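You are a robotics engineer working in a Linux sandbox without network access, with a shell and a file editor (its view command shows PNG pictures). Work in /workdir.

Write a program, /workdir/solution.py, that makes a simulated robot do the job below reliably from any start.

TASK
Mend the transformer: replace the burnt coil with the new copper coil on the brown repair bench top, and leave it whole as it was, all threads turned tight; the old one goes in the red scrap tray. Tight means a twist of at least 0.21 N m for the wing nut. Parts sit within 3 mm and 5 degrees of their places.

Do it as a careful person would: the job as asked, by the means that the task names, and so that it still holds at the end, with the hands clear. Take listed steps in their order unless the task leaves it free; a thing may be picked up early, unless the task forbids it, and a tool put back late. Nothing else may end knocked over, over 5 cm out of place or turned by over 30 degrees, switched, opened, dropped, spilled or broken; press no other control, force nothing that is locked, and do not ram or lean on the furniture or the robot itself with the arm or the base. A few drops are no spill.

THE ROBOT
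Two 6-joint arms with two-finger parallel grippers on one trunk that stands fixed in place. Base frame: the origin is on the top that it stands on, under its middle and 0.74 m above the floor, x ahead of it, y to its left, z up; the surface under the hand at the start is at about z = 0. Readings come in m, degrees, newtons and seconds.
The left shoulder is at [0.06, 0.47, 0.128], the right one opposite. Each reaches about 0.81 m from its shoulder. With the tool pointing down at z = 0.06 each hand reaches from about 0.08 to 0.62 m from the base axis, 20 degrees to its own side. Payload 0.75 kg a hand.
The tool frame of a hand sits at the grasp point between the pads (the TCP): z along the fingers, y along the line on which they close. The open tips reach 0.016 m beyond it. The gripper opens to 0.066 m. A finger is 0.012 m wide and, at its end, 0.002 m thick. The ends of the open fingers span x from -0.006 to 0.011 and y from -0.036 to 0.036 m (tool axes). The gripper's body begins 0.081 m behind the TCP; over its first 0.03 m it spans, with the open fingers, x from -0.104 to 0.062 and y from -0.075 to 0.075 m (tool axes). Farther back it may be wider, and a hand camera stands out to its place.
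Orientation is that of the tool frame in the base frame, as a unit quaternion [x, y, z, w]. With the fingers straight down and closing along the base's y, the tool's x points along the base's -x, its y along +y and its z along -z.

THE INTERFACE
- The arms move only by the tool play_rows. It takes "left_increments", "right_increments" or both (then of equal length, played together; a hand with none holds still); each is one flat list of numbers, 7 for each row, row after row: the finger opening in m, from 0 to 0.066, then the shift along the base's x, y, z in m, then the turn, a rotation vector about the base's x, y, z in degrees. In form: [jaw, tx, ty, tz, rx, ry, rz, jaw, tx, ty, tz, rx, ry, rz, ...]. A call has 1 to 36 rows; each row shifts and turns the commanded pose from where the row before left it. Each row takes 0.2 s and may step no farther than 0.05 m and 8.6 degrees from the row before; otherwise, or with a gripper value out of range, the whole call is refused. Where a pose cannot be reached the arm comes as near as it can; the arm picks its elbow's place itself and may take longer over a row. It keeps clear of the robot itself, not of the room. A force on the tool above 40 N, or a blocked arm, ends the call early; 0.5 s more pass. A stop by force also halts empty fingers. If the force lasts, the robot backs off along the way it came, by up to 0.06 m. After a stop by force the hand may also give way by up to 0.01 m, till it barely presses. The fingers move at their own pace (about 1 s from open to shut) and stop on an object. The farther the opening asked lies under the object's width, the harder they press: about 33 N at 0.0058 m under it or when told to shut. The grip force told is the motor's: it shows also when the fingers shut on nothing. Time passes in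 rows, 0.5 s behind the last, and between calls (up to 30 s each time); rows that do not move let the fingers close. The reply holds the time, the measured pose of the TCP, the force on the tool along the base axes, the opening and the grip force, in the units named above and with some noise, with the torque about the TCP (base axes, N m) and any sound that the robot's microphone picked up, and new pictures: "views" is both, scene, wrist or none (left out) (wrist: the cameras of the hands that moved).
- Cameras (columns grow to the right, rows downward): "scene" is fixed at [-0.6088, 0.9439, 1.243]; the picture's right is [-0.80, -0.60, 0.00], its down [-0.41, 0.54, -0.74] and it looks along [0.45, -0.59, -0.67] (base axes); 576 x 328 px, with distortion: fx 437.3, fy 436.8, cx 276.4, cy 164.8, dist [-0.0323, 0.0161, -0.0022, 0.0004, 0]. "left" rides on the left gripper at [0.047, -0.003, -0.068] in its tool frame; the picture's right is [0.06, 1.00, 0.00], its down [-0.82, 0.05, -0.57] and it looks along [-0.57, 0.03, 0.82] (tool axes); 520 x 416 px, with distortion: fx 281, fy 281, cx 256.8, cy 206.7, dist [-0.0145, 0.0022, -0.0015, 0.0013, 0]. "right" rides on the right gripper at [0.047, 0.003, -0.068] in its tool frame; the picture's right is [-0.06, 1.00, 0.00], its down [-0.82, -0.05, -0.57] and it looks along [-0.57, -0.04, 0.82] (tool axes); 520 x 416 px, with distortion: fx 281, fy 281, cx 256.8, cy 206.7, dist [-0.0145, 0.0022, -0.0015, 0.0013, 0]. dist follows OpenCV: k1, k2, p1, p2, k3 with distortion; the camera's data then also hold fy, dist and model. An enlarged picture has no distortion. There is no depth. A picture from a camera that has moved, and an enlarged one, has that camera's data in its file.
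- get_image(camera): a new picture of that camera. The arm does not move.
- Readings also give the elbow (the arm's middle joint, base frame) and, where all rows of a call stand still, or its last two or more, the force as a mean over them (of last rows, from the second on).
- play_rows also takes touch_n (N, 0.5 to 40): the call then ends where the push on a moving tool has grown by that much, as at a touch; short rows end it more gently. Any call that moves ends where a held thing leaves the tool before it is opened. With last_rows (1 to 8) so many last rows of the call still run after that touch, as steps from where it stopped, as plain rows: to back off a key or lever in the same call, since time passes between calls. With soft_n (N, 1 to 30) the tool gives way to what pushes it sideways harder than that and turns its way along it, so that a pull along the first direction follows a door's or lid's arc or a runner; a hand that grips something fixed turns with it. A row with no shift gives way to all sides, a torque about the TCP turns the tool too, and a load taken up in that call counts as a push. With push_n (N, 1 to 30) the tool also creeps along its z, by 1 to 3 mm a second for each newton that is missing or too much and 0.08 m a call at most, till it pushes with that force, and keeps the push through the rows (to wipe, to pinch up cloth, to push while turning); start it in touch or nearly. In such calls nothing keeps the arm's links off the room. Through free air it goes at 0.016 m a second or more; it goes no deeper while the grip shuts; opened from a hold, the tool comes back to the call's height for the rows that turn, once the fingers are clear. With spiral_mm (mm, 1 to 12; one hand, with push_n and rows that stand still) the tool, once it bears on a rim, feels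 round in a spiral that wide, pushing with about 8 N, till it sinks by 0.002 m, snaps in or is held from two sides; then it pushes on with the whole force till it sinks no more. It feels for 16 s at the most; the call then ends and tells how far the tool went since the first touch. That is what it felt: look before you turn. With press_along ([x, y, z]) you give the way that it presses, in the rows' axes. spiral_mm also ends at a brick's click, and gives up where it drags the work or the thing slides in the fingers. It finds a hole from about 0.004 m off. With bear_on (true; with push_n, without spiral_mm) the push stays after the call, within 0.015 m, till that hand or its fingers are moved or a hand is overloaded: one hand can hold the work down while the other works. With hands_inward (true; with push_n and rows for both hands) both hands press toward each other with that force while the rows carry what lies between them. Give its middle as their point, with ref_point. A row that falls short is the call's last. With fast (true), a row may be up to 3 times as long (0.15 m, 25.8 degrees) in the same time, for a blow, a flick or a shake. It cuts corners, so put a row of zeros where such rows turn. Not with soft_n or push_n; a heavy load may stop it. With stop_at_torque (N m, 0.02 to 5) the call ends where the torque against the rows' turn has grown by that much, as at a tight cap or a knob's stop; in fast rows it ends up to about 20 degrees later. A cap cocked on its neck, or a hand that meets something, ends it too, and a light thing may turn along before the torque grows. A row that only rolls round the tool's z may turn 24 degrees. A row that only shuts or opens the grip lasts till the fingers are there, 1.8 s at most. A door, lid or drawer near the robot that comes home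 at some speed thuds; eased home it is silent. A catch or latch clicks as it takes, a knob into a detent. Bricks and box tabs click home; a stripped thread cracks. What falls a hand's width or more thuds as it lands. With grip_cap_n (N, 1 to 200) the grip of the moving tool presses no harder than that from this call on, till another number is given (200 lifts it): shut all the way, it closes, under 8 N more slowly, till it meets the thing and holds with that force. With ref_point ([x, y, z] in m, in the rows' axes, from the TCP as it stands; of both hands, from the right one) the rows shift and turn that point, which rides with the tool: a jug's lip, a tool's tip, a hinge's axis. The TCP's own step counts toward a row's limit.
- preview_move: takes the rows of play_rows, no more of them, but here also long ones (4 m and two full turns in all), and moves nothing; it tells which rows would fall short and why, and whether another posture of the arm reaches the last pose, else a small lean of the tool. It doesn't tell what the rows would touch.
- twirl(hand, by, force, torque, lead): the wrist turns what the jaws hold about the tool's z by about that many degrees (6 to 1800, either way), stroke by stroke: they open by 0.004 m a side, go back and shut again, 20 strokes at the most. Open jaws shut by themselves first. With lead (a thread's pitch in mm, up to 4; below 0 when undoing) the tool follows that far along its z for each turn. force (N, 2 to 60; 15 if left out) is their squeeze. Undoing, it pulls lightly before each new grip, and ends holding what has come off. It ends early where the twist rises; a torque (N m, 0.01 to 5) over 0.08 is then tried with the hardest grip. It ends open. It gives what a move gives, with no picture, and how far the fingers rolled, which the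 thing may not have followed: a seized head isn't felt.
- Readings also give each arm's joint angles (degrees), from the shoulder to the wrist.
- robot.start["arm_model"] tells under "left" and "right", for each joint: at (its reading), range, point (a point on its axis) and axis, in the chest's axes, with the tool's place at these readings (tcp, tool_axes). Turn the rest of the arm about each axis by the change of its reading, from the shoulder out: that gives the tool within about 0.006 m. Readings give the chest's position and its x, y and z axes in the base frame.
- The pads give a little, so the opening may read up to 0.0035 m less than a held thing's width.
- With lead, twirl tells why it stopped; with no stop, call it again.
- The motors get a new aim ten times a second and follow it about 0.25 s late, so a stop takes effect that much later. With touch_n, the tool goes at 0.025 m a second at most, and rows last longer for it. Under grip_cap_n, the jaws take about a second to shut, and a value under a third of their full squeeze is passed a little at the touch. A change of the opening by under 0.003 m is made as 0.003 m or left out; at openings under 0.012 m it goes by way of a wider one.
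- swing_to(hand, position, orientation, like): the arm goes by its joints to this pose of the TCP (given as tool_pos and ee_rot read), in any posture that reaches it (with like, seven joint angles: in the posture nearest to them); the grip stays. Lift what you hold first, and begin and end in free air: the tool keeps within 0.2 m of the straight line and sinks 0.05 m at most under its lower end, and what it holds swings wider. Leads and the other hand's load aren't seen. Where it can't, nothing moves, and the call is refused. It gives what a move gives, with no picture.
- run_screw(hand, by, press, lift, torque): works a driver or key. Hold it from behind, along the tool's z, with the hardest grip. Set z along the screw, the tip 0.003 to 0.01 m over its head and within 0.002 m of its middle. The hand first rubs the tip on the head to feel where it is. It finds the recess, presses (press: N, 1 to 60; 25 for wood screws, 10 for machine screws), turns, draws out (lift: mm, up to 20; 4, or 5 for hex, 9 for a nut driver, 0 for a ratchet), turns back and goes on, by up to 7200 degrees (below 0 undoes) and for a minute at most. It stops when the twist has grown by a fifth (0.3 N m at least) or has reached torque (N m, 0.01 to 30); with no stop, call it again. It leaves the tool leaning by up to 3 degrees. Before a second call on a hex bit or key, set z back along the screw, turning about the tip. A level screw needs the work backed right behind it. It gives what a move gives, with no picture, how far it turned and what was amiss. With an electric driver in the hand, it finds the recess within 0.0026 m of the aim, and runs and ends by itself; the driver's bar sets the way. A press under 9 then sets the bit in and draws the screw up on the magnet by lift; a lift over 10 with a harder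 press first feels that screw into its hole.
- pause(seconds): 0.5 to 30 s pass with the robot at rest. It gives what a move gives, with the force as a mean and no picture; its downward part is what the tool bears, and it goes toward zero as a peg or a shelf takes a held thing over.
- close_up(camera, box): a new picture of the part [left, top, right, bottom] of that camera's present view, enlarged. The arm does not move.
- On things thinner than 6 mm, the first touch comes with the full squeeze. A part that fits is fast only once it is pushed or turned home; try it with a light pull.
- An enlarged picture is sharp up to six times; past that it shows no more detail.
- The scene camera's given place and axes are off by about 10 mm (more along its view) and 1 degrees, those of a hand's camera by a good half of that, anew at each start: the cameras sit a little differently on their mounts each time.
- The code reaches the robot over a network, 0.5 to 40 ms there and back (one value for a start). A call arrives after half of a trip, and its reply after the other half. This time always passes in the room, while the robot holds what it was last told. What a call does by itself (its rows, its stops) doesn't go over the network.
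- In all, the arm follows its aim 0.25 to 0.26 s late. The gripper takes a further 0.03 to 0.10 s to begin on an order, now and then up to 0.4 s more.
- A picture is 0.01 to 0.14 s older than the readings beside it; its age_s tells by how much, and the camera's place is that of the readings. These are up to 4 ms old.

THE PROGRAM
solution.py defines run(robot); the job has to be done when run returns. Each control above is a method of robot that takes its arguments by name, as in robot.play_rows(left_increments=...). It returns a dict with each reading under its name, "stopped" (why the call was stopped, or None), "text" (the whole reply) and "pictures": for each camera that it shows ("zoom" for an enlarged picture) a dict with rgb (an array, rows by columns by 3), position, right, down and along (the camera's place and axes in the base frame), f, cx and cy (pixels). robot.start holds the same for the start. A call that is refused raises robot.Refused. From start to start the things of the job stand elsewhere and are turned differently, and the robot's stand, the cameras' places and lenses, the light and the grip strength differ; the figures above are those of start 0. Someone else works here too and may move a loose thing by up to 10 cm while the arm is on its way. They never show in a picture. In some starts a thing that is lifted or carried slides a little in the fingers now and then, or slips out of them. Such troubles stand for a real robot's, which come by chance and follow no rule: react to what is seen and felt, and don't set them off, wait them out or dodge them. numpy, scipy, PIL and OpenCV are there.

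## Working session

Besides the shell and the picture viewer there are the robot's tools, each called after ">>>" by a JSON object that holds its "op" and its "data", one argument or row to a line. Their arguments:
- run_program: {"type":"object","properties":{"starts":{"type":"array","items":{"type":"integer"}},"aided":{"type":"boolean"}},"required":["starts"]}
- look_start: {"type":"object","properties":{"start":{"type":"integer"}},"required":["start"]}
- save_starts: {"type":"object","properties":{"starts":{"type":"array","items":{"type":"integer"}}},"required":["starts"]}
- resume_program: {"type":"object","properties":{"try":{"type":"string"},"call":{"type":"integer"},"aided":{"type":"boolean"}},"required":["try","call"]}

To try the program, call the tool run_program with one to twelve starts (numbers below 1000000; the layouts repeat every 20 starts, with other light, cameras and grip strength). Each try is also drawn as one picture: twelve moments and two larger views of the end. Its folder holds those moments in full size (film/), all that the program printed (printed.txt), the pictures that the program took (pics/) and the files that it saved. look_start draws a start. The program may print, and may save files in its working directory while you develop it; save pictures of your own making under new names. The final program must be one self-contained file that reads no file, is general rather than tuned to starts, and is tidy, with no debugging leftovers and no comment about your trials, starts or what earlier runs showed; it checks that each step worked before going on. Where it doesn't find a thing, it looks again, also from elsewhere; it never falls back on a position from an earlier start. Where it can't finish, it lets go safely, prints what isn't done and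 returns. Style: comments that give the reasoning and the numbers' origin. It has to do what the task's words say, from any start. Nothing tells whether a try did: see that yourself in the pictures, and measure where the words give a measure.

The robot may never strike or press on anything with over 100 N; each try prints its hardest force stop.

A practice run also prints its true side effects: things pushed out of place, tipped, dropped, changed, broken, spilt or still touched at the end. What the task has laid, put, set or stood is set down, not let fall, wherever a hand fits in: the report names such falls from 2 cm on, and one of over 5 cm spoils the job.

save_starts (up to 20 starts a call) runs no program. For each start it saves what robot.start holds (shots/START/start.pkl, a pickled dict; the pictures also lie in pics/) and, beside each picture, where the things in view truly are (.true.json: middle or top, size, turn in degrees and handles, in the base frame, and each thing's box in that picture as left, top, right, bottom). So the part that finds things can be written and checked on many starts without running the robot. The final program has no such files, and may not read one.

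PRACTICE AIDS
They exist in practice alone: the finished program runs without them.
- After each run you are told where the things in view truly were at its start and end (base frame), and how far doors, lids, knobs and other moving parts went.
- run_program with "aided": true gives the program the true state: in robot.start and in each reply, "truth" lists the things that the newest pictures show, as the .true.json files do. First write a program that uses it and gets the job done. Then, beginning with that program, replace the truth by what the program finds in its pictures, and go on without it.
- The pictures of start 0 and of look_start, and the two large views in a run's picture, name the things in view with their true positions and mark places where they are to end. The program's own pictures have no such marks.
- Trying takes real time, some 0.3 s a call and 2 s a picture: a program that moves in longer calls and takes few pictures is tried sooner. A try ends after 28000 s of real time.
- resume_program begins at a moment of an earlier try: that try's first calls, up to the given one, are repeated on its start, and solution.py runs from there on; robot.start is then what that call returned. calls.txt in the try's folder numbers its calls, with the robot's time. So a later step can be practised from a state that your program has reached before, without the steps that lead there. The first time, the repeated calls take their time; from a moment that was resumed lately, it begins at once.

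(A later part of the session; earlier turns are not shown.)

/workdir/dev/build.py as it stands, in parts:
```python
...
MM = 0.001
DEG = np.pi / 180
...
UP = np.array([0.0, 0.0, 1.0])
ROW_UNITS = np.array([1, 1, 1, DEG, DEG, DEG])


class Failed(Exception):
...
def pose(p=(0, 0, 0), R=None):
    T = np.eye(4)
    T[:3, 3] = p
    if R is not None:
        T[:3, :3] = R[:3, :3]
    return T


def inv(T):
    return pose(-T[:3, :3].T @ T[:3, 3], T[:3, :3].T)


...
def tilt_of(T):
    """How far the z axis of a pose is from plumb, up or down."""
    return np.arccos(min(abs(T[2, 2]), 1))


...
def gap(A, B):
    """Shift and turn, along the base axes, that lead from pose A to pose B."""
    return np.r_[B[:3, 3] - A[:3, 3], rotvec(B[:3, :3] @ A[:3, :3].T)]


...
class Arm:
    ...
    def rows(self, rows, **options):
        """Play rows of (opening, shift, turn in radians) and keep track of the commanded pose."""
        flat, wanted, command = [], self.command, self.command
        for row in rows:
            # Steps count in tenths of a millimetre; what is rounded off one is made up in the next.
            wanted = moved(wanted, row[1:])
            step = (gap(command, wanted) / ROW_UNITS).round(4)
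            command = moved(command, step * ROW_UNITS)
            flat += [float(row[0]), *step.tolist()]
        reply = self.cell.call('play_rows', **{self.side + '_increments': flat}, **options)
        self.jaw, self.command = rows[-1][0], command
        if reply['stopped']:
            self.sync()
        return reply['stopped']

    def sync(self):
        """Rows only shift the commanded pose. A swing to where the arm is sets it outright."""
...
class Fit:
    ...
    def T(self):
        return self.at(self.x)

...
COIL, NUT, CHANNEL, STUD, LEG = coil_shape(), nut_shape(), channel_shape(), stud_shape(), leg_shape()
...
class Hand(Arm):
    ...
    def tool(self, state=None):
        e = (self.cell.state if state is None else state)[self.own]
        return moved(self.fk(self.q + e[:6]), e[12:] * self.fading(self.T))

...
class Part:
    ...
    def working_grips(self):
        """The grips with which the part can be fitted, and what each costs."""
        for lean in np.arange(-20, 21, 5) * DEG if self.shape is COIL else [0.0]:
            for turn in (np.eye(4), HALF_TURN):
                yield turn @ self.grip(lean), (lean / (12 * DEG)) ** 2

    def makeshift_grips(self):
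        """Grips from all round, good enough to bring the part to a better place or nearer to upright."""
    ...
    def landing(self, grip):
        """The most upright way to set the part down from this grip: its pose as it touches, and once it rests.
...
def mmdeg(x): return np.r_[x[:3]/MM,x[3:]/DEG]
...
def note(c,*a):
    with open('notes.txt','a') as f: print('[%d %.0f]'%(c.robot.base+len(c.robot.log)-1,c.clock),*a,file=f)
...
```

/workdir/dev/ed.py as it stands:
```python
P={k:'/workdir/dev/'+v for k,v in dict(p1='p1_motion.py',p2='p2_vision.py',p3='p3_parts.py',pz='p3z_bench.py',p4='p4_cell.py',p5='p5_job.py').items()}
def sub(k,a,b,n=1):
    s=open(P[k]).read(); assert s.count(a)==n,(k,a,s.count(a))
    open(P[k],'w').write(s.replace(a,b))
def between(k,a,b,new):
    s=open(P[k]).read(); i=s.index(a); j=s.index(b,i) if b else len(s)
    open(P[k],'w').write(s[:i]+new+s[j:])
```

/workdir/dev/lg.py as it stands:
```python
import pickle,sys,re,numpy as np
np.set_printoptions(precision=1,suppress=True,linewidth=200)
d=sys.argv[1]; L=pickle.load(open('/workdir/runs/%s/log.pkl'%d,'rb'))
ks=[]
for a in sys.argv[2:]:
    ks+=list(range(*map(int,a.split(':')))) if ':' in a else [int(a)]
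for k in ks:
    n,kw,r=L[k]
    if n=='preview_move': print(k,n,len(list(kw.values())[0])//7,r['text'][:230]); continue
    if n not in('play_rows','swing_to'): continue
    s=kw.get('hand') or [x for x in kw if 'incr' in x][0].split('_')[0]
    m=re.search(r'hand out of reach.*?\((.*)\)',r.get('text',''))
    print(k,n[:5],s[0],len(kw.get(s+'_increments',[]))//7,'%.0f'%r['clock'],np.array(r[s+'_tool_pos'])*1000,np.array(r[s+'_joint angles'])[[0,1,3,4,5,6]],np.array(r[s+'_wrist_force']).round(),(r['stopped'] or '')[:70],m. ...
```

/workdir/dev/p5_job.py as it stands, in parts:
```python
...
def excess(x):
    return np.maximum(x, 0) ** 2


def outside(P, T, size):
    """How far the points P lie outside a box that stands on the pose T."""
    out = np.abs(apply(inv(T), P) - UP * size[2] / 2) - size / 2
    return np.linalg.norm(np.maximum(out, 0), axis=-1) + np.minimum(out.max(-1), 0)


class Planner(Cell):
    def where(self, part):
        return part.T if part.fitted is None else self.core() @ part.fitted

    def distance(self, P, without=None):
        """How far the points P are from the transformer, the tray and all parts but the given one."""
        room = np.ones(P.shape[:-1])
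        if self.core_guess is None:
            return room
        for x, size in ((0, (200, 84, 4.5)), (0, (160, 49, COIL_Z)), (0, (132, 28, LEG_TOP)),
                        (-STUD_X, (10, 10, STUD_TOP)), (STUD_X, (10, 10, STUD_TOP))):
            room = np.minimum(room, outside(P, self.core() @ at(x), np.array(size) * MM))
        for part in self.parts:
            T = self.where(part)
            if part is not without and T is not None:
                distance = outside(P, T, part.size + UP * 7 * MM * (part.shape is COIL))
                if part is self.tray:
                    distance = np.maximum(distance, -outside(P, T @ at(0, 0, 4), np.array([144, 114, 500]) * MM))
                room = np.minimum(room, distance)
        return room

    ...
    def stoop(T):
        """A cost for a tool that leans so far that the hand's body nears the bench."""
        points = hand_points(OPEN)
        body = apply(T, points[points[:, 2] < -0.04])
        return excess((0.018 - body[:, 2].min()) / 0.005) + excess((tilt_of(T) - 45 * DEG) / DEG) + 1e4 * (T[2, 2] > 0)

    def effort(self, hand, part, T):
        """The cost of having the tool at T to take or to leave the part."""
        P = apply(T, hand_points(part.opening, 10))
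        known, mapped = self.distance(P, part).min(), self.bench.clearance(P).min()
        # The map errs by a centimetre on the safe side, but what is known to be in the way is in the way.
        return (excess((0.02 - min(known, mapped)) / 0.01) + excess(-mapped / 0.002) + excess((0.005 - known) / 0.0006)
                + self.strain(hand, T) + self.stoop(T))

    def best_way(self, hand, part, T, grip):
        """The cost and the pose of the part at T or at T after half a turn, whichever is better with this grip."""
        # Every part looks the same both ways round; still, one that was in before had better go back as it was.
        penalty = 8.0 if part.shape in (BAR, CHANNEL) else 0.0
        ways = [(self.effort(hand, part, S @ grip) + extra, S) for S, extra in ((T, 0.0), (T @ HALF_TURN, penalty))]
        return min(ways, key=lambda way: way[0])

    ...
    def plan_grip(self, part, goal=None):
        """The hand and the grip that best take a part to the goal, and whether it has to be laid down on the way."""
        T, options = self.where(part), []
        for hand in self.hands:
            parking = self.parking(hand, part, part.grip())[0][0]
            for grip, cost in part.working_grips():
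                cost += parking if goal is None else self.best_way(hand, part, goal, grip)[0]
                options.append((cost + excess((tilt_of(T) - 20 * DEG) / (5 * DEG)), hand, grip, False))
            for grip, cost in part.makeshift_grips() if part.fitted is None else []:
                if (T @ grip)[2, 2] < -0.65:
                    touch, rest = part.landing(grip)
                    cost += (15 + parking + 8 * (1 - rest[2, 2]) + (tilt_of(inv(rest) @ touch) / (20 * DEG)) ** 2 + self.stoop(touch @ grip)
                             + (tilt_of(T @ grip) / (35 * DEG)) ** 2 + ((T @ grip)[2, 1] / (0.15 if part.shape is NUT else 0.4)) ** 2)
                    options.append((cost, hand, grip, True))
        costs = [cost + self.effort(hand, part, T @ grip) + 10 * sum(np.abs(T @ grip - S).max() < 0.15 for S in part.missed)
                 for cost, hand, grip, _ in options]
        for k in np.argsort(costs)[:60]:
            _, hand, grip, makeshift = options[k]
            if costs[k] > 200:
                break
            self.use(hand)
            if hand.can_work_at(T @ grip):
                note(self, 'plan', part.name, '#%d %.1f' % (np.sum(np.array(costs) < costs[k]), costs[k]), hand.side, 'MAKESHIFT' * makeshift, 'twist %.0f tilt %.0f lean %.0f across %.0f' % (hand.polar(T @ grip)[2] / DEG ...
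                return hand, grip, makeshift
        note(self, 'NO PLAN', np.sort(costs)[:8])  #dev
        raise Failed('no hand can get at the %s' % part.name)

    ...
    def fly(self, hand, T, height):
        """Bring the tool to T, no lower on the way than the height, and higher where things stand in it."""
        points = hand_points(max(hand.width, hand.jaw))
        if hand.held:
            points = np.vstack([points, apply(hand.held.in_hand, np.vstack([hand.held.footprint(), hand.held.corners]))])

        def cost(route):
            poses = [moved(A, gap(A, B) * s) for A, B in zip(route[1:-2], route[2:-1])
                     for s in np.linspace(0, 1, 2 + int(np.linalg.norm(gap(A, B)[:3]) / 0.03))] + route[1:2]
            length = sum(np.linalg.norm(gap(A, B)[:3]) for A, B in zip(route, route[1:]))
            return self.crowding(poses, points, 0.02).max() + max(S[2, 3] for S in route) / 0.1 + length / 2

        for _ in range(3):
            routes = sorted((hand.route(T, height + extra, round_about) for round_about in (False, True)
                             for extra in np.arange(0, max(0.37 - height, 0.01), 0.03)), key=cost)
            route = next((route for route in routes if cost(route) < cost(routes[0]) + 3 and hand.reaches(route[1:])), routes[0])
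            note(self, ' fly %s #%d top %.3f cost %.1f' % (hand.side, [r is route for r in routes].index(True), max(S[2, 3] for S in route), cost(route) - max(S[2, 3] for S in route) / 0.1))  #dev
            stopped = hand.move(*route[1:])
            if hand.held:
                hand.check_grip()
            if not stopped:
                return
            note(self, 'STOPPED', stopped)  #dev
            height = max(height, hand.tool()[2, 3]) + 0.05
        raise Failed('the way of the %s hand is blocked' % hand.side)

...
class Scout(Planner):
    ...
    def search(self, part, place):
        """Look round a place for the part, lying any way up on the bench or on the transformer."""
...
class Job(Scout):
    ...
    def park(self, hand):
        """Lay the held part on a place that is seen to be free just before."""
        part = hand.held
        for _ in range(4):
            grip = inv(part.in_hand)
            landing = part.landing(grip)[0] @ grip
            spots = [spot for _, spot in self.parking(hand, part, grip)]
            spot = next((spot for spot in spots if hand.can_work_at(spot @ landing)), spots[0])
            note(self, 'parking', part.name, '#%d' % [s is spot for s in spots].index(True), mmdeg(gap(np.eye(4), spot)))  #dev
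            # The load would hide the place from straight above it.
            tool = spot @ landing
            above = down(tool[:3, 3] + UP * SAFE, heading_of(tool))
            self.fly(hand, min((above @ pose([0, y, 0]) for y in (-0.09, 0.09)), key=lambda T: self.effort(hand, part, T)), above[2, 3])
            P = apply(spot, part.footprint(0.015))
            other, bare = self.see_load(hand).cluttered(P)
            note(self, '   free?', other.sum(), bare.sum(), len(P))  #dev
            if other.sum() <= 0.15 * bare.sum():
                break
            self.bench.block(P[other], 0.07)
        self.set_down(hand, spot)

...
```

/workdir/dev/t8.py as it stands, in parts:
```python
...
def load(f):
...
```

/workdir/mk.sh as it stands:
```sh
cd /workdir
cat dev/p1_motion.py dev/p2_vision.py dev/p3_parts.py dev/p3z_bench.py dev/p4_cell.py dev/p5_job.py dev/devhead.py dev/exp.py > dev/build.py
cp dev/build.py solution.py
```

>>> {"op": "run_program", "data": {
  "starts": [21,34,22,25,28,30]
}}

```text
start 21: the program ran to its end; ended at 1050 s after 819 calls; force stops 0; side effects: trafo yoke is still touched; picture: runs/041_start21/film.png
truly, at the start (base frame, m): copper coil middle [0.255, 0.065, 0.056], turned -90.0 degrees; copper coil middle [0.2, -0.216, 0.03], turned -18.0 degrees; copper coil middle [0.255, -0.045, 0.056], turned -90.0 degrees; laminated bar middle [0.255, 0.01, 0.088], turned -90.0 degrees; clamp channel middle [0.255, 0.01, 0.093], turned -90.0 degrees; wing nut middle [0.255, 0.096, 0.107], turned -90.0 degrees; wing nut middle [0.255, -0.076, 0.107], turned -90.0 degrees; burnt coil middle [0.255, 0.01, 0.056], turned -90.0 degrees; red scrap tray top [0.285, 0.285, 0.004], turned -90.0 degrees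; transformer core middle [0.255, 0.01, 0.057], turned -90.0 degrees; red scrap tray middle [0.285, 0.285, 0.015], turned -90.0 degrees; leaflet middle [0.508, 0.052, 0.133], turned -94.0 degrees
truly, at the end (base frame, m): copper coil middle [0.255, 0.065, 0.056], turned -90.0 degrees; copper coil middle [0.255, 0.01, 0.056], turned 90.0 degrees; copper coil middle [0.255, -0.045, 0.056], turned -90.0 degrees; laminated bar middle [-0.07, 0.174, 0.039], turned -113.0 degrees; clamp channel middle [0.044, 0.192, 0.006], turned -118.0 degrees; wing nut middle [0.112, 0.114, 0.009], turned -171.0 degrees; wing nut middle [0.124, -0.124, 0.009], turned 14.0 degrees; burnt coil middle [0.283, 0.286, 0.034], turned -38.0 degrees; red scrap tray top [0.285, 0.285, 0.004], turned -90.0 degrees; yellow wound tooth middle [-0.015, -0.25, 0.034], turned -84.0 degrees; transformer core middle [0.255, 0.01, 0.057], turned -90.0 degrees; red scrap tray middle [0.285, 0.285, 0.015], turned -90.0 degrees
step 8 Failed('too many mishaps')

start 34: the program ran to its end; ended at 1106 s after 887 calls; force stops 0; side effects: trafo yoke is still touched; picture: runs/041_start34/film.png
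truly, at the start (base frame, m): copper coil middle [0.255, 0.015, 0.056], turned -90.0 degrees; copper coil middle [0.195, -0.374, 0.03], turned -38.0 degrees; copper coil middle [0.255, -0.095, 0.056], turned -90.0 degrees; laminated bar middle [0.255, -0.04, 0.088], turned -90.0 degrees; clamp channel middle [0.255, -0.04, 0.093], turned -90.0 degrees; wing nut middle [0.255, 0.046, 0.107], turned -90.0 degrees; wing nut middle [0.255, -0.126, 0.107], turned -90.0 degrees; burnt coil middle [0.255, -0.04, 0.056], turned -90.0 degrees; red scrap tray top [0.285, 0.235, 0.004], turned -90.0 degrees; leaflet middle [0.454, -0.175, 0.133], turned -90.0 degrees; transformer core middle [0.255, -0.04, 0.057], turned -90.0 degrees; red scrap tray middle [0.285, 0.235, 0.015], turned -90.0 degrees
truly, at the end (base frame, m): copper coil middle [0.255, 0.015, 0.056], turned -90.0 degrees; copper coil middle [0.255, -0.039, 0.056], turned 90.0 degrees; copper coil middle [0.255, -0.095, 0.056], turned -90.0 degrees; laminated bar middle [0.223, -0.27, 0.039], turned -129.0 degrees; clamp channel middle [0.058, -0.198, 0.006], turned -64.0 degrees; wing nut middle [0.141, 0.123, 0.009], turned -166.0 degrees; wing nut middle [0.108, -0.117, 0.009], turned -6.0 degrees; burnt coil middle [0.285, 0.237, 0.034], turned -46.0 degrees; red scrap tray top [0.285, 0.235, 0.004], turned -90.0 degrees; transformer core middle [0.255, -0.04, 0.057], turned -90.0 degrees; leaflet middle [0.454, -0.175, 0.133], turned -90.0 degrees; yellow wound tooth middle [-0.015, -0.3, 0.034], turned -84.0 degrees; red scrap tray middle [0.285, 0.235, 0.015], turned -90.0 degrees
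step 8 Failed('too many mishaps')

start 22: the program ran to its end; ended at 1092 s after 845 calls; force stops 0; side effects: trafo yoke is still touched; picture: runs/041_start22/film.png
truly, at the start (base frame, m): copper coil middle [0.155, 0.015, 0.056], turned -90.0 degrees; copper coil middle [0.077, -0.316, 0.03], turned -48.0 degrees; copper coil middle [0.155, -0.095, 0.056], turned -90.0 degrees; clamp channel middle [0.155, -0.04, 0.093], turned -90.0 degrees; wing nut middle [0.155, 0.046, 0.107], turned -90.0 degrees; wing nut middle [0.155, -0.126, 0.107], turned -90.0 degrees; burnt coil middle [0.155, -0.04, 0.056], turned -90.0 degrees; red scrap tray top [0.185, 0.235, 0.004], turned -90.0 degrees; leaflet middle [0.4, -0.2, 0.133], turned -76.0 degrees; transformer core middle [0.155, -0.04, 0.057], turned -90.0 degrees; red scrap tray middle [0.185, 0.235, 0.015], turned -90.0 degrees
truly, at the end (base frame, m): copper coil middle [0.155, 0.015, 0.056], turned -90.0 degrees; copper coil middle [0.155, -0.04, 0.056], turned -90.0 degrees; copper coil middle [0.155, -0.095, 0.056], turned -90.0 degrees; laminated bar middle [0.179, -0.265, 0.04], turned -121.0 degrees; clamp channel middle [-0.078, -0.185, 0.006], turned -64.0 degrees; wing nut middle [0.042, 0.156, 0.009], turned -158.0 degrees; wing nut middle [0.033, -0.195, 0.009], turned 6.0 degrees; burnt coil middle [0.187, 0.237, 0.034], turned -61.0 degrees; red scrap tray top [0.185, 0.235, 0.004], turned -90.0 degrees; leaflet middle [0.4, -0.2, 0.133], turned -76.0 degrees; transformer core middle [0.155, -0.04, 0.057], turned -90.0 degrees; red scrap tray middle [0.185, 0.235, 0.015], turned -90.0 degrees; yellow wound tooth middle [-0.115, -0.3, 0.034], turned -84.0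 degrees
step 8 Failed('too many mishaps')

start 25: the program ran to its end; ended at 898 s after 814 calls; force stops 1, the hardest at 40 N; side effects: none; picture: runs/041_start25/film.png
truly, at the start (base frame, m): copper coil middle [0.205, 0.065, 0.056], turned -90.0 degrees; copper coil middle [0.317, -0.06, 0.03], turned -166.0 degrees; copper coil middle [0.205, -0.045, 0.056], turned -90.0 degrees; clamp channel middle [0.205, 0.01, 0.093], turned -90.0 degrees; wing nut middle [0.205, 0.096, 0.107], turned -90.0 degrees; wing nut middle [0.205, -0.076, 0.107], turned -90.0 degrees; burnt coil middle [0.205, 0.01, 0.056], turned -90.0 degrees; red scrap tray top [0.235, 0.285, 0.004], turned -90.0 degrees; transformer core middle [0.205, 0.01, 0.057], turned -90.0 degrees; leaflet middle [0.482, -0.03, 0.133], turned -83.0 degrees; red scrap tray middle [0.235, 0.285, 0.015], turned -90.0 degrees
truly, at the end (base frame, m): copper coil middle [0.192, 0.081, 0.056], turned -85.0 degrees; copper coil middle [0.317, -0.06, 0.03], turned -166.0 degrees; copper coil middle [0.2, -0.029, 0.056], turned -87.0 degrees; laminated bar middle [-0.103, 0.194, 0.008], turned -122.0 degrees; clamp channel middle [-0.002, 0.205, 0.006], turned -106.0 degrees; wing nut middle [0.076, 0.151, 0.009], turned -180.0 degrees; wing nut middle [0.108, -0.157, 0.009], turned -8.0 degrees; burnt coil middle [0.196, 0.026, 0.056], turned -84.0 degrees; red scrap tray top [0.235, 0.285, 0.004], turned -90.0 degrees; transformer core middle [0.196, 0.026, 0.057], turned -86.0 degrees; yellow wound tooth middle [-0.065, -0.25, 0.034], turned -84.0 degrees; red scrap tray middle [0.235, 0.285, 0.015], turned -90.0 degrees; leaflet middle [0.482, -0.03, 0.133],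 turned -83.0 degrees
step 6 Failed('no hand can get at the burnt coil')

start 28: the program ran to its end; ended at 1038 s after 787 calls; force stops 0; side effects: trafo yoke is still touched; picture: runs/041_start28/film.png
truly, at the start (base frame, m): copper coil middle [0.155, 0.015, 0.056], turned -90.0 degrees; copper coil middle [-0.042, -0.162, 0.03], turned 56.0 degrees; copper coil middle [0.155, -0.095, 0.056], turned -90.0 degrees; laminated bar middle [0.155, -0.04, 0.088], turned -90.0 degrees; clamp channel middle [0.155, -0.04, 0.093], turned -90.0 degrees; wing nut middle [0.155, 0.046, 0.107], turned -90.0 degrees; wing nut middle [0.155, -0.126, 0.107], turned -90.0 degrees; burnt coil middle [0.155, -0.04, 0.056], turned -90.0 degrees; red scrap tray top [0.185, 0.235, 0.004], turned -90.0 degrees; leaflet middle [0.448, 0.033, 0.133], turned -97.0 degrees; transformer core middle [0.155, -0.04, 0.057], turned -90.0 degrees; red scrap tray middle [0.185, 0.235, 0.015], turned -90.0 degrees
truly, at the end (base frame, m): copper coil middle [0.155, 0.015, 0.056], turned -90.0 degrees; copper coil middle [0.155, -0.04, 0.056], turned 90.0 degrees; copper coil middle [0.155, -0.095, 0.056], turned -90.0 degrees; laminated bar middle [0.052, -0.192, 0.04], turned -88.0 degrees; clamp channel middle [0.3, -0.299, 0.006], turned -144.0 degrees; wing nut middle [0.039, 0.156, 0.009], turned -157.0 degrees; wing nut middle [0.215, -0.246, 0.009], turned -34.0 degrees; burnt coil middle [0.183, 0.241, 0.034], turned -60.0 degrees; red scrap tray top [0.185, 0.235, 0.004], turned -90.0 degrees; transformer core middle [0.155, -0.04, 0.057], turned -90.0 degrees; red scrap tray middle [0.185, 0.235, 0.015], turned -90.0 degrees; leaflet middle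 [0.448, 0.033, 0.133], turned -97.0 degrees
step 8 Failed('too many mishaps')

start 30: the program ran to its end; ended at 1065 s after 842 calls; force stops 0; side effects: trafo yoke is still touched; picture: runs/041_start30/film.png
truly, at the start (base frame, m): copper coil middle [0.155, 0.015, 0.056], turned -90.0 degrees; copper coil middle [0.048, -0.107, 0.03], turned 100.0 degrees; copper coil middle [0.155, -0.095, 0.056], turned -90.0 degrees; clamp channel middle [0.155, -0.04, 0.093], turned -90.0 degrees; wing nut middle [0.155, 0.046, 0.107], turned -90.0 degrees; wing nut middle [0.155, -0.126, 0.107], turned -90.0 degrees; burnt coil middle [0.155, -0.04, 0.056], turned -90.0 degrees; red scrap tray top [0.185, 0.235, 0.004], turned -90.0 degrees; leaflet middle [0.336, -0.143, 0.133], turned -95.0 degrees; red scrap tray middle [0.185, 0.235, 0.015], turned -90.0 degrees; transformer core middle [0.155, -0.04, 0.057], turned -90.0 degrees
truly, at the end (base frame, m): copper coil middle [0.155, 0.015, 0.056], turned -90.0 degrees; copper coil middle [0.155, -0.04, 0.056], turned 90.0 degrees; copper coil middle [0.155, -0.095, 0.056], turned -90.0 degrees; laminated bar middle [0.325, -0.486, 0.039], turned 151.0 degrees; clamp channel middle [-0.091, -0.15, 0.006], turned -40.0 degrees; wing nut middle [0.04, 0.174, 0.009], turned 177.0 degrees; wing nut middle [0.059, -0.217, 0.009], turned 2.0 degrees; burnt coil middle [0.185, 0.236, 0.034], turned -61.0 degrees; red scrap tray top [0.185, 0.235, 0.004], turned -90.0 degrees; red scrap tray middle [0.185, 0.235, 0.015], turned -90.0 degrees; leaflet middle [0.336, -0.143, 0.133], turned -95.0 degrees; transformer core middle [0.155, -0.04, 0.057], turned -90.0 degrees
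step 8 Failed('too many mishaps')
```

```bash
cd /workdir; awk '/checkpoint 07/{f=1} f' runs/041_start21/notes.txt | grep -v "spot\|dip\|fly" | cut -c1-200 | head -14; echo; awk '/checkpoint 05/{f=1} f' runs/041_start25/notes.txt | grep -v "spot\|dip\|fly" | cut -c1-200 | head -40; grep -h "plan " runs/041_start*/notes.txt | cut -c1-150 | grep -v MAKESH | sort -k3,4 | head -50
```

```text
[449 643] == checkpoint 07 call 449
[452 650] plan laminated bar #0 15.9 left MAKESHIFT twist 0 tilt 0 lean 0 across -0 others [75.0, 138.9, 15.9, 29.4]
[456 655]    see laminated bar 0.86 n461 (1) [-0.33  0.18 -0.35 -0.51  0.17 -0.02]
[459 657]    see laminated bar 0.85 n485 (1) [-0.24 -0.48  0.42  0.34 -0.13 -0.03]
[462 662] gripped laminated bar None 0.0278 27.9 [-0.03  0.36  0.27  0.07 -0.13 -0.05]
[463 664] lifted None [-0.77 -2.5  32.62 -0.52  0.1   0.24] F [ 0.4 -0.8 -6.8]
[465 664]    load 0.87 n511 [ 0.12  0.23  0.41  0.24 -0.   -0.  ] in hand [-0.12 -0.05 -0.14  0.09 -0.11  0.  ]
[465 664] MISHAP Crooked install ['']
[466 664] parking laminated bar #0 [ -65.03  175.54    0.     -0.     -0.   -113.  ]
[470 669]    load 0.80 n511 [ 0.31  0.47  0.57  0.16 -0.08 -0.03] in hand [ 0.39 -0.1  -0.71 -0.01 -0.29  0.03]
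[470 669]    free? 0 27 44
[474 674]    load 0.89 n498 [-0.17 -0.61 -2.73  0.15  0.05  0.  ] in hand [-0.25 -0.11  2.02  0.11 -0.4  -0.  ]
[483 685]    see laminated bar 0.85 n485 (1) [-0.82 -0.4  -0.94 -2.53  0.79  0.08]
[484 685] plan laminated bar #0 15.9 left MAKESHIFT twist 1 tilt 1 lean 0 across -0 others [75.0, 139.2, 15.9, 29.5]

[400 570] == checkpoint 05 call 400
[401 570] plan burnt coil #0 0.0 left  twist -16 tilt 0 lean 0 across -0 others [0.0, 114.5, -1.0, -1.0]
[405 580]    core 0.76 n925 [ 0.03 -0.16  0.88  0.33 -0.03  0.01]
[405 580]    see burnt coil 0.75 n750 (1) [ 0.13 -0.33 -0.42 -0.17 -0.09  0.04] off seat [ 0.33  0.12 -0.43  0.09 -0.17  0.04]
[424 604]    core 0.53 n897 [-0.04 -0.45  0.1  -0.09  0.06  0.32]
[424 604]    see burnt coil 0.78 n681 (1) [-0.21  0.1   0.07  0.03  0.01 -0.21] off seat [ 0.22 -0.08 -0.36  0.08 -0.14 -0.18]
[441 628] gripped burnt coil None 0.0661 1.0 [ -8.03  65.75 -47.75   4.55   1.48   0.18]
[444 633] MISHAP Missing scrap ['burnt coil']
[453 650] LOCATED burnt coil True [195.85  17.2   23.52  -1.7   -2.12 -89.76] was [196.24  11.02  25.23   0.03  -0.34 -89.57]
[454 650] plan burnt coil #0 1.9 left  twist -16 tilt 12 lean 10 across -0 others [1.9, 97.4, -1.0, -1.0]
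[458 679]    core 0.72 n943 [-0.68  3.66  0.55 -0.04 -0.4  -0.04]
[458 679]    see burnt coil 0.74 n711 (1) [ 0.79 -3.88 -0.08  1.63  0.27 -0.14] off seat [ 0.77  0.11 -0.37 -0.19 -0.43 -0.32]
[477 703]    core 0.60 n982 [ 0.29  1.52 -0.39 -0.36  0.08 -0.1 ]
[477 703]    see burnt coil 0.76 n798 (1) [ 0.17  0.57  0.39  0.67 -0.08  0.05] off seat [ 0.21  0.28  0.03 -0.11  0.25 -0.28]
[494 728] gripped burnt coil None 0.0661 0.6 [ -7.34  50.67 -39.85   5.61   2.26   0.12]
[497 732] MISHAP Missing scrap ['burnt coil']
[506 749] LOCATED burnt coil False [197.31  13.76  21.56  -2.22  -2.56 -89.69] was [196.89  14.75  24.6    0.07  -0.08 -89.97]
[507 749] plan burnt coil #0 4.0 left  twist -16 tilt 12 lean 15 across -0 others [4.0, 114.2, 18.6, 15.8]
[511 778]    see burnt coil 0.76 n1029 (1) [-0.35  2.88 -0.89 -3.11 -1.32 -0.16]
[530 802]    see burnt coil 0.23 n445 (1) [ 4.13 -0.13 -3.15  0.12 -2.39 -1.96]
[530 802] MISHAP Missing scrap ['burnt coil']
[539 819] LOCATED burnt coil True [194.73  18.56  20.79  -0.56  -2.32 -88.22] was [196.96  16.65  20.66  -3.64  -6.04 -89.8 ]
[540 819] plan burnt coil #0 3.7 left  twist -15 tilt 13 lean 15 across -0 others [3.7, 114.6, -1.0, -1.0]
[544 844]    core 0.68 n949 [-2.24  2.51 -0.47  0.28 -0.37  1.02]
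[544 844]    see burnt coil 0.81 n882 (1) [-1.11  2.32  1.07  0.81  0.5  -0.23] off seat [ 0.42 -0.08 -0.75  0.28 -0.46 -0.48]
[561 864]    core 0.21 n1010 [ 0.62 -2.81  1.16 -0.17  0.21  0.26]
[561 864] MISHAP Lost scrap []
[567 867] sighting left [(0.76, [0.188, 0.024]), (0.19, [0.299, -0.03]), (0.43, [0.192, -0.019]), (0.36, [0.179, 0.128])]
[570 873] sighting right [(0.75, [0.19, 0.027]), (0.46, [0.199, 0.108]), (0.28, [0.183, 0.144]), (0.46, [0.195, -0.044])]
[570 873] learnt 0.7476516989966745 [-0.16  1.68 -3.89 -0.59 -0.2   0.03] [188.18  24.85  -1.45  -0.09  -0.15 -85.35]
[570 873] learnt 0.7576340549340569 [-0.09  1.28 -0.91 -0.01 -0.4   0.07] [188.46  25.52  -1.51  -0.04  -0.2  -85.29]
[814 898] NO PLAN [ 1.14  3.45  7.01 10.02 10.24 11.04 13.49 20.19]
[814 898] Traceback (most recent call last):
  File "solution.py", line 2081, in run
    c.persist(*step[1:]); c.step+=1; checkpoint(c,'%02d'%k)
    ~~~~~~~~~^^^^^^^^^^^
  File "solution.py", line 1970, in persist
    return step(*arguments)
  File "solution.py", line 1917, in scrap
    hand = self.fetch(coil, shifted(self.tray.T, UP * 0.03))
[378 549] plan burnt coil #0 0.2 left  twist -23 tilt 5 lean 5 across -0 others [0.2, 135.9, -1.0, -1.0]
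[379 566] plan burnt coil #0 0.6 left  twist -12 tilt 5 lean 5 across -0 others [0.6, 65.4, -1.0, -1.0]
[382 558] plan burnt coil #0 1.9 left  twist -21 tilt 10 lean 10 across -0 others [1.9, 83.7, -1.0, -1.0]
[386 566] plan burnt coil #0 0.7 left  twist -11 tilt 5 lean 5 across -0 others [0.7, 64.0, -1.0, -1.0]
[399 586] plan burnt coil #0 0.6 left  twist -11 tilt 5 lean 5 across -0 others [0.6, 66.3, -1.0, -1.0]
[401 570] plan burnt coil #0 0.0 left  twist -16 tilt 0 lean 0 across -0 others [0.0, 114.5, -1.0, -1.0]
[454 650] plan burnt coil #0 1.9 left  twist -16 tilt 12 lean 10 across -0 others [1.9, 97.4, -1.0, -1.0]
[507 749] plan burnt coil #0 4.0 left  twist -16 tilt 12 lean 15 across -0 others [4.0, 114.2, 18.6, 15.8]
[540 819] plan burnt coil #0 3.7 left  twist -15 tilt 13 lean 15 across -0 others [3.7, 114.6, -1.0, -1.0]
[306 472] plan clamp channel #0 2.5 left  twist -16 tilt 0 lean 0 across -0 others [2.5, 2.8, -1.0, -1.0]
[312 470] plan clamp channel #0 2.8 left  twist -23 tilt 0 lean 0 across -0 others [2.8, 5.3, -1.0, -1.0]
[312 483] plan clamp channel #0 2.6 right  twist 12 tilt 0 lean 0 across 180 others [4.7, 2.6, -1.0, -1.0]
[315 478] plan clamp channel #0 2.5 right  twist 24 tilt 0 lean 0 across 180 others [9.6, 2.5, -1.0, -1.0]
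[316 472] plan clamp channel #0 2.6 right  twist 12 tilt 0 lean 0 across 180 others [5.1, 2.6, -1.0, -1.0]
[331 503] plan clamp channel #0 2.5 right  twist 12 tilt 0 lean 0 across 180 others [4.9, 2.5, -1.0, -1.0]
[339 512] plan laminated bar #0 74.3 left  twist -16 tilt 0 lean 0 across -0 others [74.3, 74.4, -1.0, -1.0]
[344 520] plan laminated bar #0 74.2 right  twist 12 tilt 0 lean 0 across 180 others [76.3, 74.2, -1.0, -1.0]
[345 508] plan laminated bar #0 74.6 left  twist -23 tilt 0 lean 0 across -0 others [74.6, 76.9, -1.0, -1.0]
[347 506] plan laminated bar #0 74.7 right  twist 12 tilt 0 lean 0 across 180 others [76.5, 74.7, -1.0, -1.0]
[349 513] plan laminated bar #0 74.4 right  twist 24 tilt 0 lean 0 across 180 others [81.1, 74.4, -1.0, -1.0]
[364 541] plan laminated bar #0 74.4 right  twist 12 tilt 0 lean 0 across 180 others [76.4, 74.4, -1.0, -1.0]
[412 596] plan new coil #0 0.9 right  twist -80 tilt 5 lean 5 across 180 others [68.0, 0.9, 38.1, 15.5]
[414 608] plan new coil #0 0.0 right  twist -54 tilt 0 lean 0 across -0 others [22.7, 0.0, 25.1, 15.6]
[421 608] plan new coil #0 1.7 right  twist 3 tilt 10 lean 10 across -0 others [7.2, 1.7, 20.3, 16.3]
[436 631] plan new coil #0 6.7 right  twist 43 tilt 20 lean 20 across -0 others [142.9, 6.7, 86.5, 17.6]
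[450 653] plan new coil #0 0.0 right  twist 53 tilt 0 lean 0 across -0 others [73.9, 0.0, 48.0, 15.9]
[467 640] plan new coil #0 0.0 right  twist -64 tilt 1 lean 0 across 180 others [82.8, 0.0, 39.4, 15.5]
```

```bash
cd /workdir; sed -n '/checkpoint 05/,/\[405/p' runs/041_start25/notes.txt | cut -c1-120; python3 dev/lg.py 041_start25 398:412 422:428 440:443 | cut -c1-220
```

```text
[400 570] == checkpoint 05 call 400
[401 570] plan burnt coil #0 0.0 left  twist -16 tilt 0 lean 0 across -0 others [0.0, 114.5, -1.0, -1.0]
[402 570]  fly left #0 top 0.165 cost 0.3
[405 580]    core 0.76 n925 [ 0.03 -0.16  0.88  0.33 -0.03  0.01]
398 play_ l 7 570 [-121.4  199.    45.1] [122.9   5.1 120.9   1.8  54.7   5.1] [-0. -3.  5.]  
401 preview_move 10 every row is in reach
402 preview_move 9 every row is in reach
403 play_ l 34 580 [202.7  16.6 109.6] [ 71.8  25.5  76.8   1.7  78.  -14.2] [-0.  2. -6.]  
406 play_ l 5 582 [202.2  12.4  90.1] [ 72.1  26.6  78.8   1.6  73.9 -14. ] [  4. -14.  -1.]  
407 play_ l 4 584 [199.2  17.4  84.1] [ 72.3  26.5  80.3   1.6  73.5 -13.9] [  4. -15.  -1.]  
408 play_ l 4 585 [195.4  22.2  92.6] [ 72.4  24.3  82.1   1.8  72.9 -13.9] [ 1. -3.  3.]  
409 play_ l 4 586 [192.2  28.3  73.8] [ 72.7  25.8  83.5   1.6  72.6 -13.1] [  3. -10.   0.]  
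410 play_ l 4 588 [190.7  32.8  77.3] [ 72.6  24.5  84.9   1.9  72.2 -13.3] [ 0. -4.  2.]  
411 play_ l 4 589 [188.7  39.4  64. ] [ 72.7  25.2  86.4   1.7  71.6 -13. ] [  3. -10.   1.]  
422 play_ l 4 604 [187.9  69.7  47.2] [ 71.8  22.3  94.7   1.2  67.5 -13.3] [ 12. -13.   2.]  
425 play_ l 10 607 [195.3  12.6  64.4] [ 72.6  27.6  82.3   2.4  69.3 -13.2] [-1.  1. -1.]  
426 play_ l 4 608 [194.8  14.3  58. ] [ 72.5  27.6  83.6   2.7  67.8 -13.7] [  3. -11.  -0.]  
427 play_ l 4 610 [193.8  19.   59.3] [ 72.3  26.7  84.9   3.   67.5 -14. ] [ 2. -8.  2.]  
440 play_ l 4 627 [188.   59.8  28. ] [ 72.   24.   96.    1.5  61.9 -13.3] [ 10. -15.  -0.]  
441 play_ l 4 628 [188.   60.7  28.6] [ 71.9  23.5  96.7   1.8  61.1 -14. ] [ 10. -13.  -1.]  
442 play_ l 1 629 [188.4  69.6  23.2] [ 71.4  23.1  98.8   2.1  60.1 -14.6] [  3. -22.   2.]  
```

```bash
cd /workdir; python3 dev/lg.py 041_start25 366:404 | cut -c1-220; python3 - <<'E'
import pickle
L=pickle.load(open('/workdir/runs/041_start25/log.pkl','rb'))
print(L[403][2]['text'][:900])
import collections,re
for s in (21,34,22,25,28,30):
    L=pickle.load(open('/workdir/runs/041_start%d/log.pkl'%s,'rb'))
    print(s,[(k,re.search(r'[^\n]*(out of reach|short)[^\n]*',r['text']).group(0)[:100]) for k,(n,kw,r) in enumerate(L) if n=='play_rows' and re.search('out of reach|short',r.get('text',''))][:6])
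E
```

```text
366 preview_move 8 left hand would fall short: row 7, 8 (row 7: the arm would meet the robot's body; short by 0.013 m and 0.0 degrees; no clear posture reaches the last pose from here; it does with the tool turned by [13
367 preview_move 8 left hand would fall short: row 7, 8 (row 7: the arm would meet the robot's body; short by 0.008 m and 0.0 degrees; no clear posture reaches the last pose from here; it does with the tool turned by [13
368 preview_move 8 left hand would fall short: row 7, 8 (row 7: the arm would meet the robot's body; short by 0.008 m and 0.0 degrees; no clear posture reaches the last pose from here; it does with the tool turned by [13
369 preview_move 8 left hand would fall short: row 8 (row 8: the arm would meet the robot's body; short by 0.209 m and 1.0 degrees; no clear posture reaches the last pose from here; it does with the tool turned by [13.0,
370 preview_move 8 left hand would fall short: row 8 (row 8: the arm would meet the robot's body; short by 0.209 m and 1.0 degrees; no clear posture reaches the last pose from here; it does with the tool turned by [13.0,
371 play_ l 26 538 [-53.9 118.8 160.1] [106.8   0.5 102.6   2.3  72.7 -11. ] [  5.  11. -10.]  row 22: the arm would meet the robot's body; short by 0.019 m and 0.0 degrees
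374 preview_move 3 every row is in reach
375 play_ l 11 541 [-135.4  163.7   60. ] [121.6   7.2 114.8   2.2  54.5   3.7] [-1. -2. -6.]  
378 play_ l 6 544 [-135.8  161.1   30. ] [121.4  10.8 116.5   2.2  49.1   3.6] [-0. -2. -5.]  
379 play_ l 4 545 [-134.6  163.8   27.1] [121.4  11.1 116.9   2.3  49.1   3.4] [-3. -6. -5.]  
380 play_ l 4 546 [-131.2  165.3   21.9] [121.4  11.8 117.    1.7  49.4   4.2] [-4. -8. -6.]  
381 play_ l 4 548 [-131.   164.3   20.1] [121.3  12.  117.2   1.6  48.7   3.7] [-5. -9. -8.]  
382 play_ l 4 549 [-128.9  167.5   19.4] [121.   12.1 117.1   2.2  50.    3.4] [ -5. -10.  -5.]  
383 play_ l 4 550 [-129.2  165.5   18.3] [121.1  12.3 117.1   1.8  49.4   3.5] [-3. -8. -8.]  
384 play_ l 4 552 [-129.1  167.    18.3] [121.3  12.3 117.1   1.4  49.8   3.7] [-4. -8. -6.]  
385 play_ l 4 553 [-129.5  165.4   17.7] [121.2  12.4 117.1   1.8  49.2   3.6] [-4. -8. -9.]  
386 play_ l 4 554 [-129.3  166.4   17.9] [121.2  12.4 117.2   1.9  49.3   3.5] [ -5. -10. -10.]  
387 play_ l 4 556 [-128.5  166.4   17.6] [121.2  12.2 117.4   1.5  49.1   3.6] [ -6. -11.  -9.]  
388 play_ l 4 557 [-127.8  168.6   17.5] [121.1  12.3 117.3   1.9  49.9   3.3] [-3. -8. -7.]  
389 play_ l 4 558 [-127.6  166.9   17.3] [121.2  12.3 117.3   1.5  49.4   3.8] [-4. -9. -8.]  
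390 play_ l 4 560 [-129.1  167.1   17.4] [121.4  12.3 117.3   1.5  49.4   3.8] [ -5. -10. -10.]  
391 play_ l 4 561 [-129.3  167.6   17.7] [121.3  12.3 117.3   1.7  49.5   3.8] [ -6. -10.  -8.]  
392 play_ l 4 562 [-129.5  166.2   18. ] [121.3  12.3 117.3   1.6  49.1   3.7] [-2. -6. -8.]  
393 play_ l 4 564 [-127.7  168.1   17.3] [121.2  12.4 117.2   1.7  50.    3.6] [-5. -9. -5.]  
394 play_ l 4 565 [-129.2  167.1   17.2] [121.3  12.4 117.2   1.6  49.5   3.6] [-4. -8. -9.]  
395 play_ l 6 567 [-128.1  172.1   16.8] [121.6  11.7 118.4   1.7  48.9   4. ] [ -6. -14.   6.]  
396 play_ l 1 568 [-125.1  180.    16.8] [121.7  10.7 120.    1.8  48.7   4. ] [ -5. -14.  10.]  
397 play_ l 2 569 [-124.1  184.9   13.7] [122.1  10.7 120.7   1.7  48.6   4.4] [-2. -3.  2.]  
398 play_ l 7 570 [-121.4  199.    45.1] [122.9   5.1 120.9   1.8  54.7   5.1] [-0. -3.  5.]  
401 preview_move 10 every row is in reach
402 preview_move 9 every row is in reach
403 play_ l 34 580 [202.7  16.6 109.6] [ 71.8  25.5  76.8   1.7  78.  -14.2] [-0.  2. -6.]  
clock: 579.9
left_tool_pos: [0.2027, 0.0166, 0.1096]
left_ee_rot: [0.679, 0.734, -0.012, -0.009]
left_wrist_force: [-0.4, 2.5, -5.6]
left_torque: [-0.12, -0.14, -0.02]
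left_grip_width: 0.0657
left_gripper_force: 0.0
left_joint angles: [71.8, 25.5, 0.0, 76.8, 1.7, 78.0, -14.2]
left_elbow: [0.1169, 0.296, 0.3729]
right_tool_pos: [0.1445, -0.2759, 0.2397]
right_ee_rot: [-0.58, 0.815, 0.007, 0.013]
right_wrist_force: [-0.2, 0.2, 0.2]
right_torque: [-0.01, -0.01, 0.03]
right_grip_width: 0.0445
right_gripper_force: 0.1
right_joint angles: [66.6, -29.0, 0.0, 115.1, -0.1, 92.2, -4.4]
right_elbow: [0.023, -0.5561, 0.419]
left joints allow a turn about the tool's z of: [160.0, -190.0]
chest position: [-0.0, 0.0, 0.128]
chest axes: [[1.0, 0.0, 0.0], [0.0, 1.0, 0.0], [0.0, 0.0, 1.0]]
21 []
34 [(365, 'right hand out of reach, approached as far as the arm can: row 21 (row 21: the arm would meet the ro')]
22 []
25 [(371, 'left hand out of reach, approached as far as the arm can: row 22 (row 22: the arm would meet the rob'), (566, 'left hand out of reach, approached as far as the arm can: row 11 (row 11: joint 5 at its end (1 is a'), (603, 'left hand out of reach, approached as far as the arm can: row 1 (row 1: joint 5 at its end (1 is at '), (617, 'left hand out of reach, approached as far as the arm can: row 1 (row 1: joint 5 at its end (1 is at '), (631, 'left hand out of reach, approached as far as the arm can: row 1 (row 1: joint 5 at its end (1 is at '), (645, 'left hand out of reach, approached as far as the arm can: row 1 (row 1: joint 5 at its end (1 is at ')]
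28 []
30 []
```

```bash
cd /workdir; cat > /tmp/e1.py <<'E'
from ed import *
sub('p1','''        if reply['stopped']:
            self.sync()
        return reply['stopped']
''','''        # A row that falls short ends the call too, though that does not count as a stop.
        stopped = reply['stopped'] or (SHORT if SHORT in reply['text'] else None)
        if stopped:
            note(self.cell, 'ENDED', stopped)  #dev
            self.sync()
        return stopped
''')
sub('p1',"ROW_UNITS = np.array([1, 1, 1, DEG, DEG, DEG])\n","ROW_UNITS = np.array([1, 1, 1, DEG, DEG, DEG])\nSHORT = 'out of reach'\n")
sub('p1','''                break
            J[:3]''','''                break
            if np.linalg.norm(gap(now, T)[:3]) > 0.02:
                note(self.cell, 'ASTRAY', mmdeg(gap(now, T)))  #dev
                self.sync()
                return SHORT
            J[:3]''')
sub('p5',"distance = outside(P, T, part.size + UP * 7 * MM * (part.shape is COIL))","distance = outside(P, T, part.size)")
between('p5',"        T, options = self.where(part), []\n","        costs = [cost + self.effort(hand, part, T @ grip)","""        T, options = self.where(part), []
        for hand in self.hands:
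            parking = self.parking(hand, part, part.grip())[0][0]
            onward = [(grip, cost + (parking if goal is None else self.best_way(hand, part, goal, grip)[0]))
                      for grip, cost in part.working_grips()]
            options += [(cost + excess((tilt_of(T) - 20 * DEG) / (5 * DEG)) + 1e4 * (T[2, 2] < 0), hand, grip, False) for grip, cost in onward]
            detour = 15 + parking + min(cost for _, cost in onward)
            for grip, cost in part.makeshift_grips() if part.fitted is None else []:
                if (T @ grip)[2, 2] < -0.65:
                    touch, rest = part.landing(grip)
                    cost += (detour + 8 * (1 - rest[2, 2]) + (tilt_of(inv(rest) @ touch) / (20 * DEG)) ** 2 + self.stoop(touch @ grip)
                             + (tilt_of(T @ grip) / (35 * DEG)) ** 2 + ((T @ grip)[2, 1] / (0.15 if part.shape is NUT else 0.4)) ** 2)
                    options.append((cost, hand, grip, True))
""")
sub('p5',"""            if not stopped:
                return
            note(self, 'STOPPED', stopped)  #dev
""","""            if not stopped or (stopped == SHORT and np.linalg.norm(gap(hand.tool(), T)[:3]) < 0.03):
                return
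            note(self, 'STOPPED', stopped)  #dev
""")
sub('p5',"""            self.fly(hand, min((above @ pose([0, y, 0]) for y in (-0.09, 0.09)), key=lambda T: self.effort(hand, part, T)), above[2, 3])
""","""            beside = sorted((above @ pose([x, y, 0]) for x in (0, 0.04) for y in (-0.09, 0.09)),
                            key=lambda T: self.effort(hand, part, T))
            self.fly(hand, next(filter(hand.can_work_at, beside), above), above[2, 3])
""")
E
cd dev; PYTHONPATH=. python3 /tmp/e1.py; cd ..; sh mk.sh; python3 -c "import solution"; python3 - <<'E'
import pickle,re,glob,os,collections
c=collections.Counter()
for d in sorted(glob.glob('/workdir/runs/03[3-6]_*')):
    if not os.path.exists(d+'/log.pkl'): continue
    L=pickle.load(open(d+'/log.pkl','rb'))
    x=[(k,re.search(r'hand out of reach[^\n]*\((row[^\n]*)',r['text']).group(1)[:75]) for k,(n,kw,r) in enumerate(L) if n=='play_rows' and 'out of reach' in r.get('text','')]
    if x: print(d[-12:],x[:3])
    for n,kw,r in L:
        if n=='play_rows':
            for l in r.get('text','').split('\n'):
                if not re.match(r'(clock|left_|right_|chest|left joints|right joints)',l): c[re.sub(r'[-\d.]+','N',l)[:110]]+=1
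for k,v in c.most_common(20): print(v,k)
E
```

```text
/036_start14 [(378, "row 2: the arm would meet the robot's body; short by 0.011 m and 0.0 degree"), (379, "row 1: the arm would meet the robot's body; short by 0.006 m and 1.0 degree"), (380, "row 1: the arm would meet the robot's body; short by 0.009 m and 1.0 degree")]
17 right hand out of reach, approached as far as the arm can: row N (row N: the arm would meet the robot's body; 
5 stopped in row N (right hand): the held thing left the tool; the commanded pose is now the measured one
2 stopped in row N (left hand): the held thing left the tool; the commanded pose is now the measured one
```

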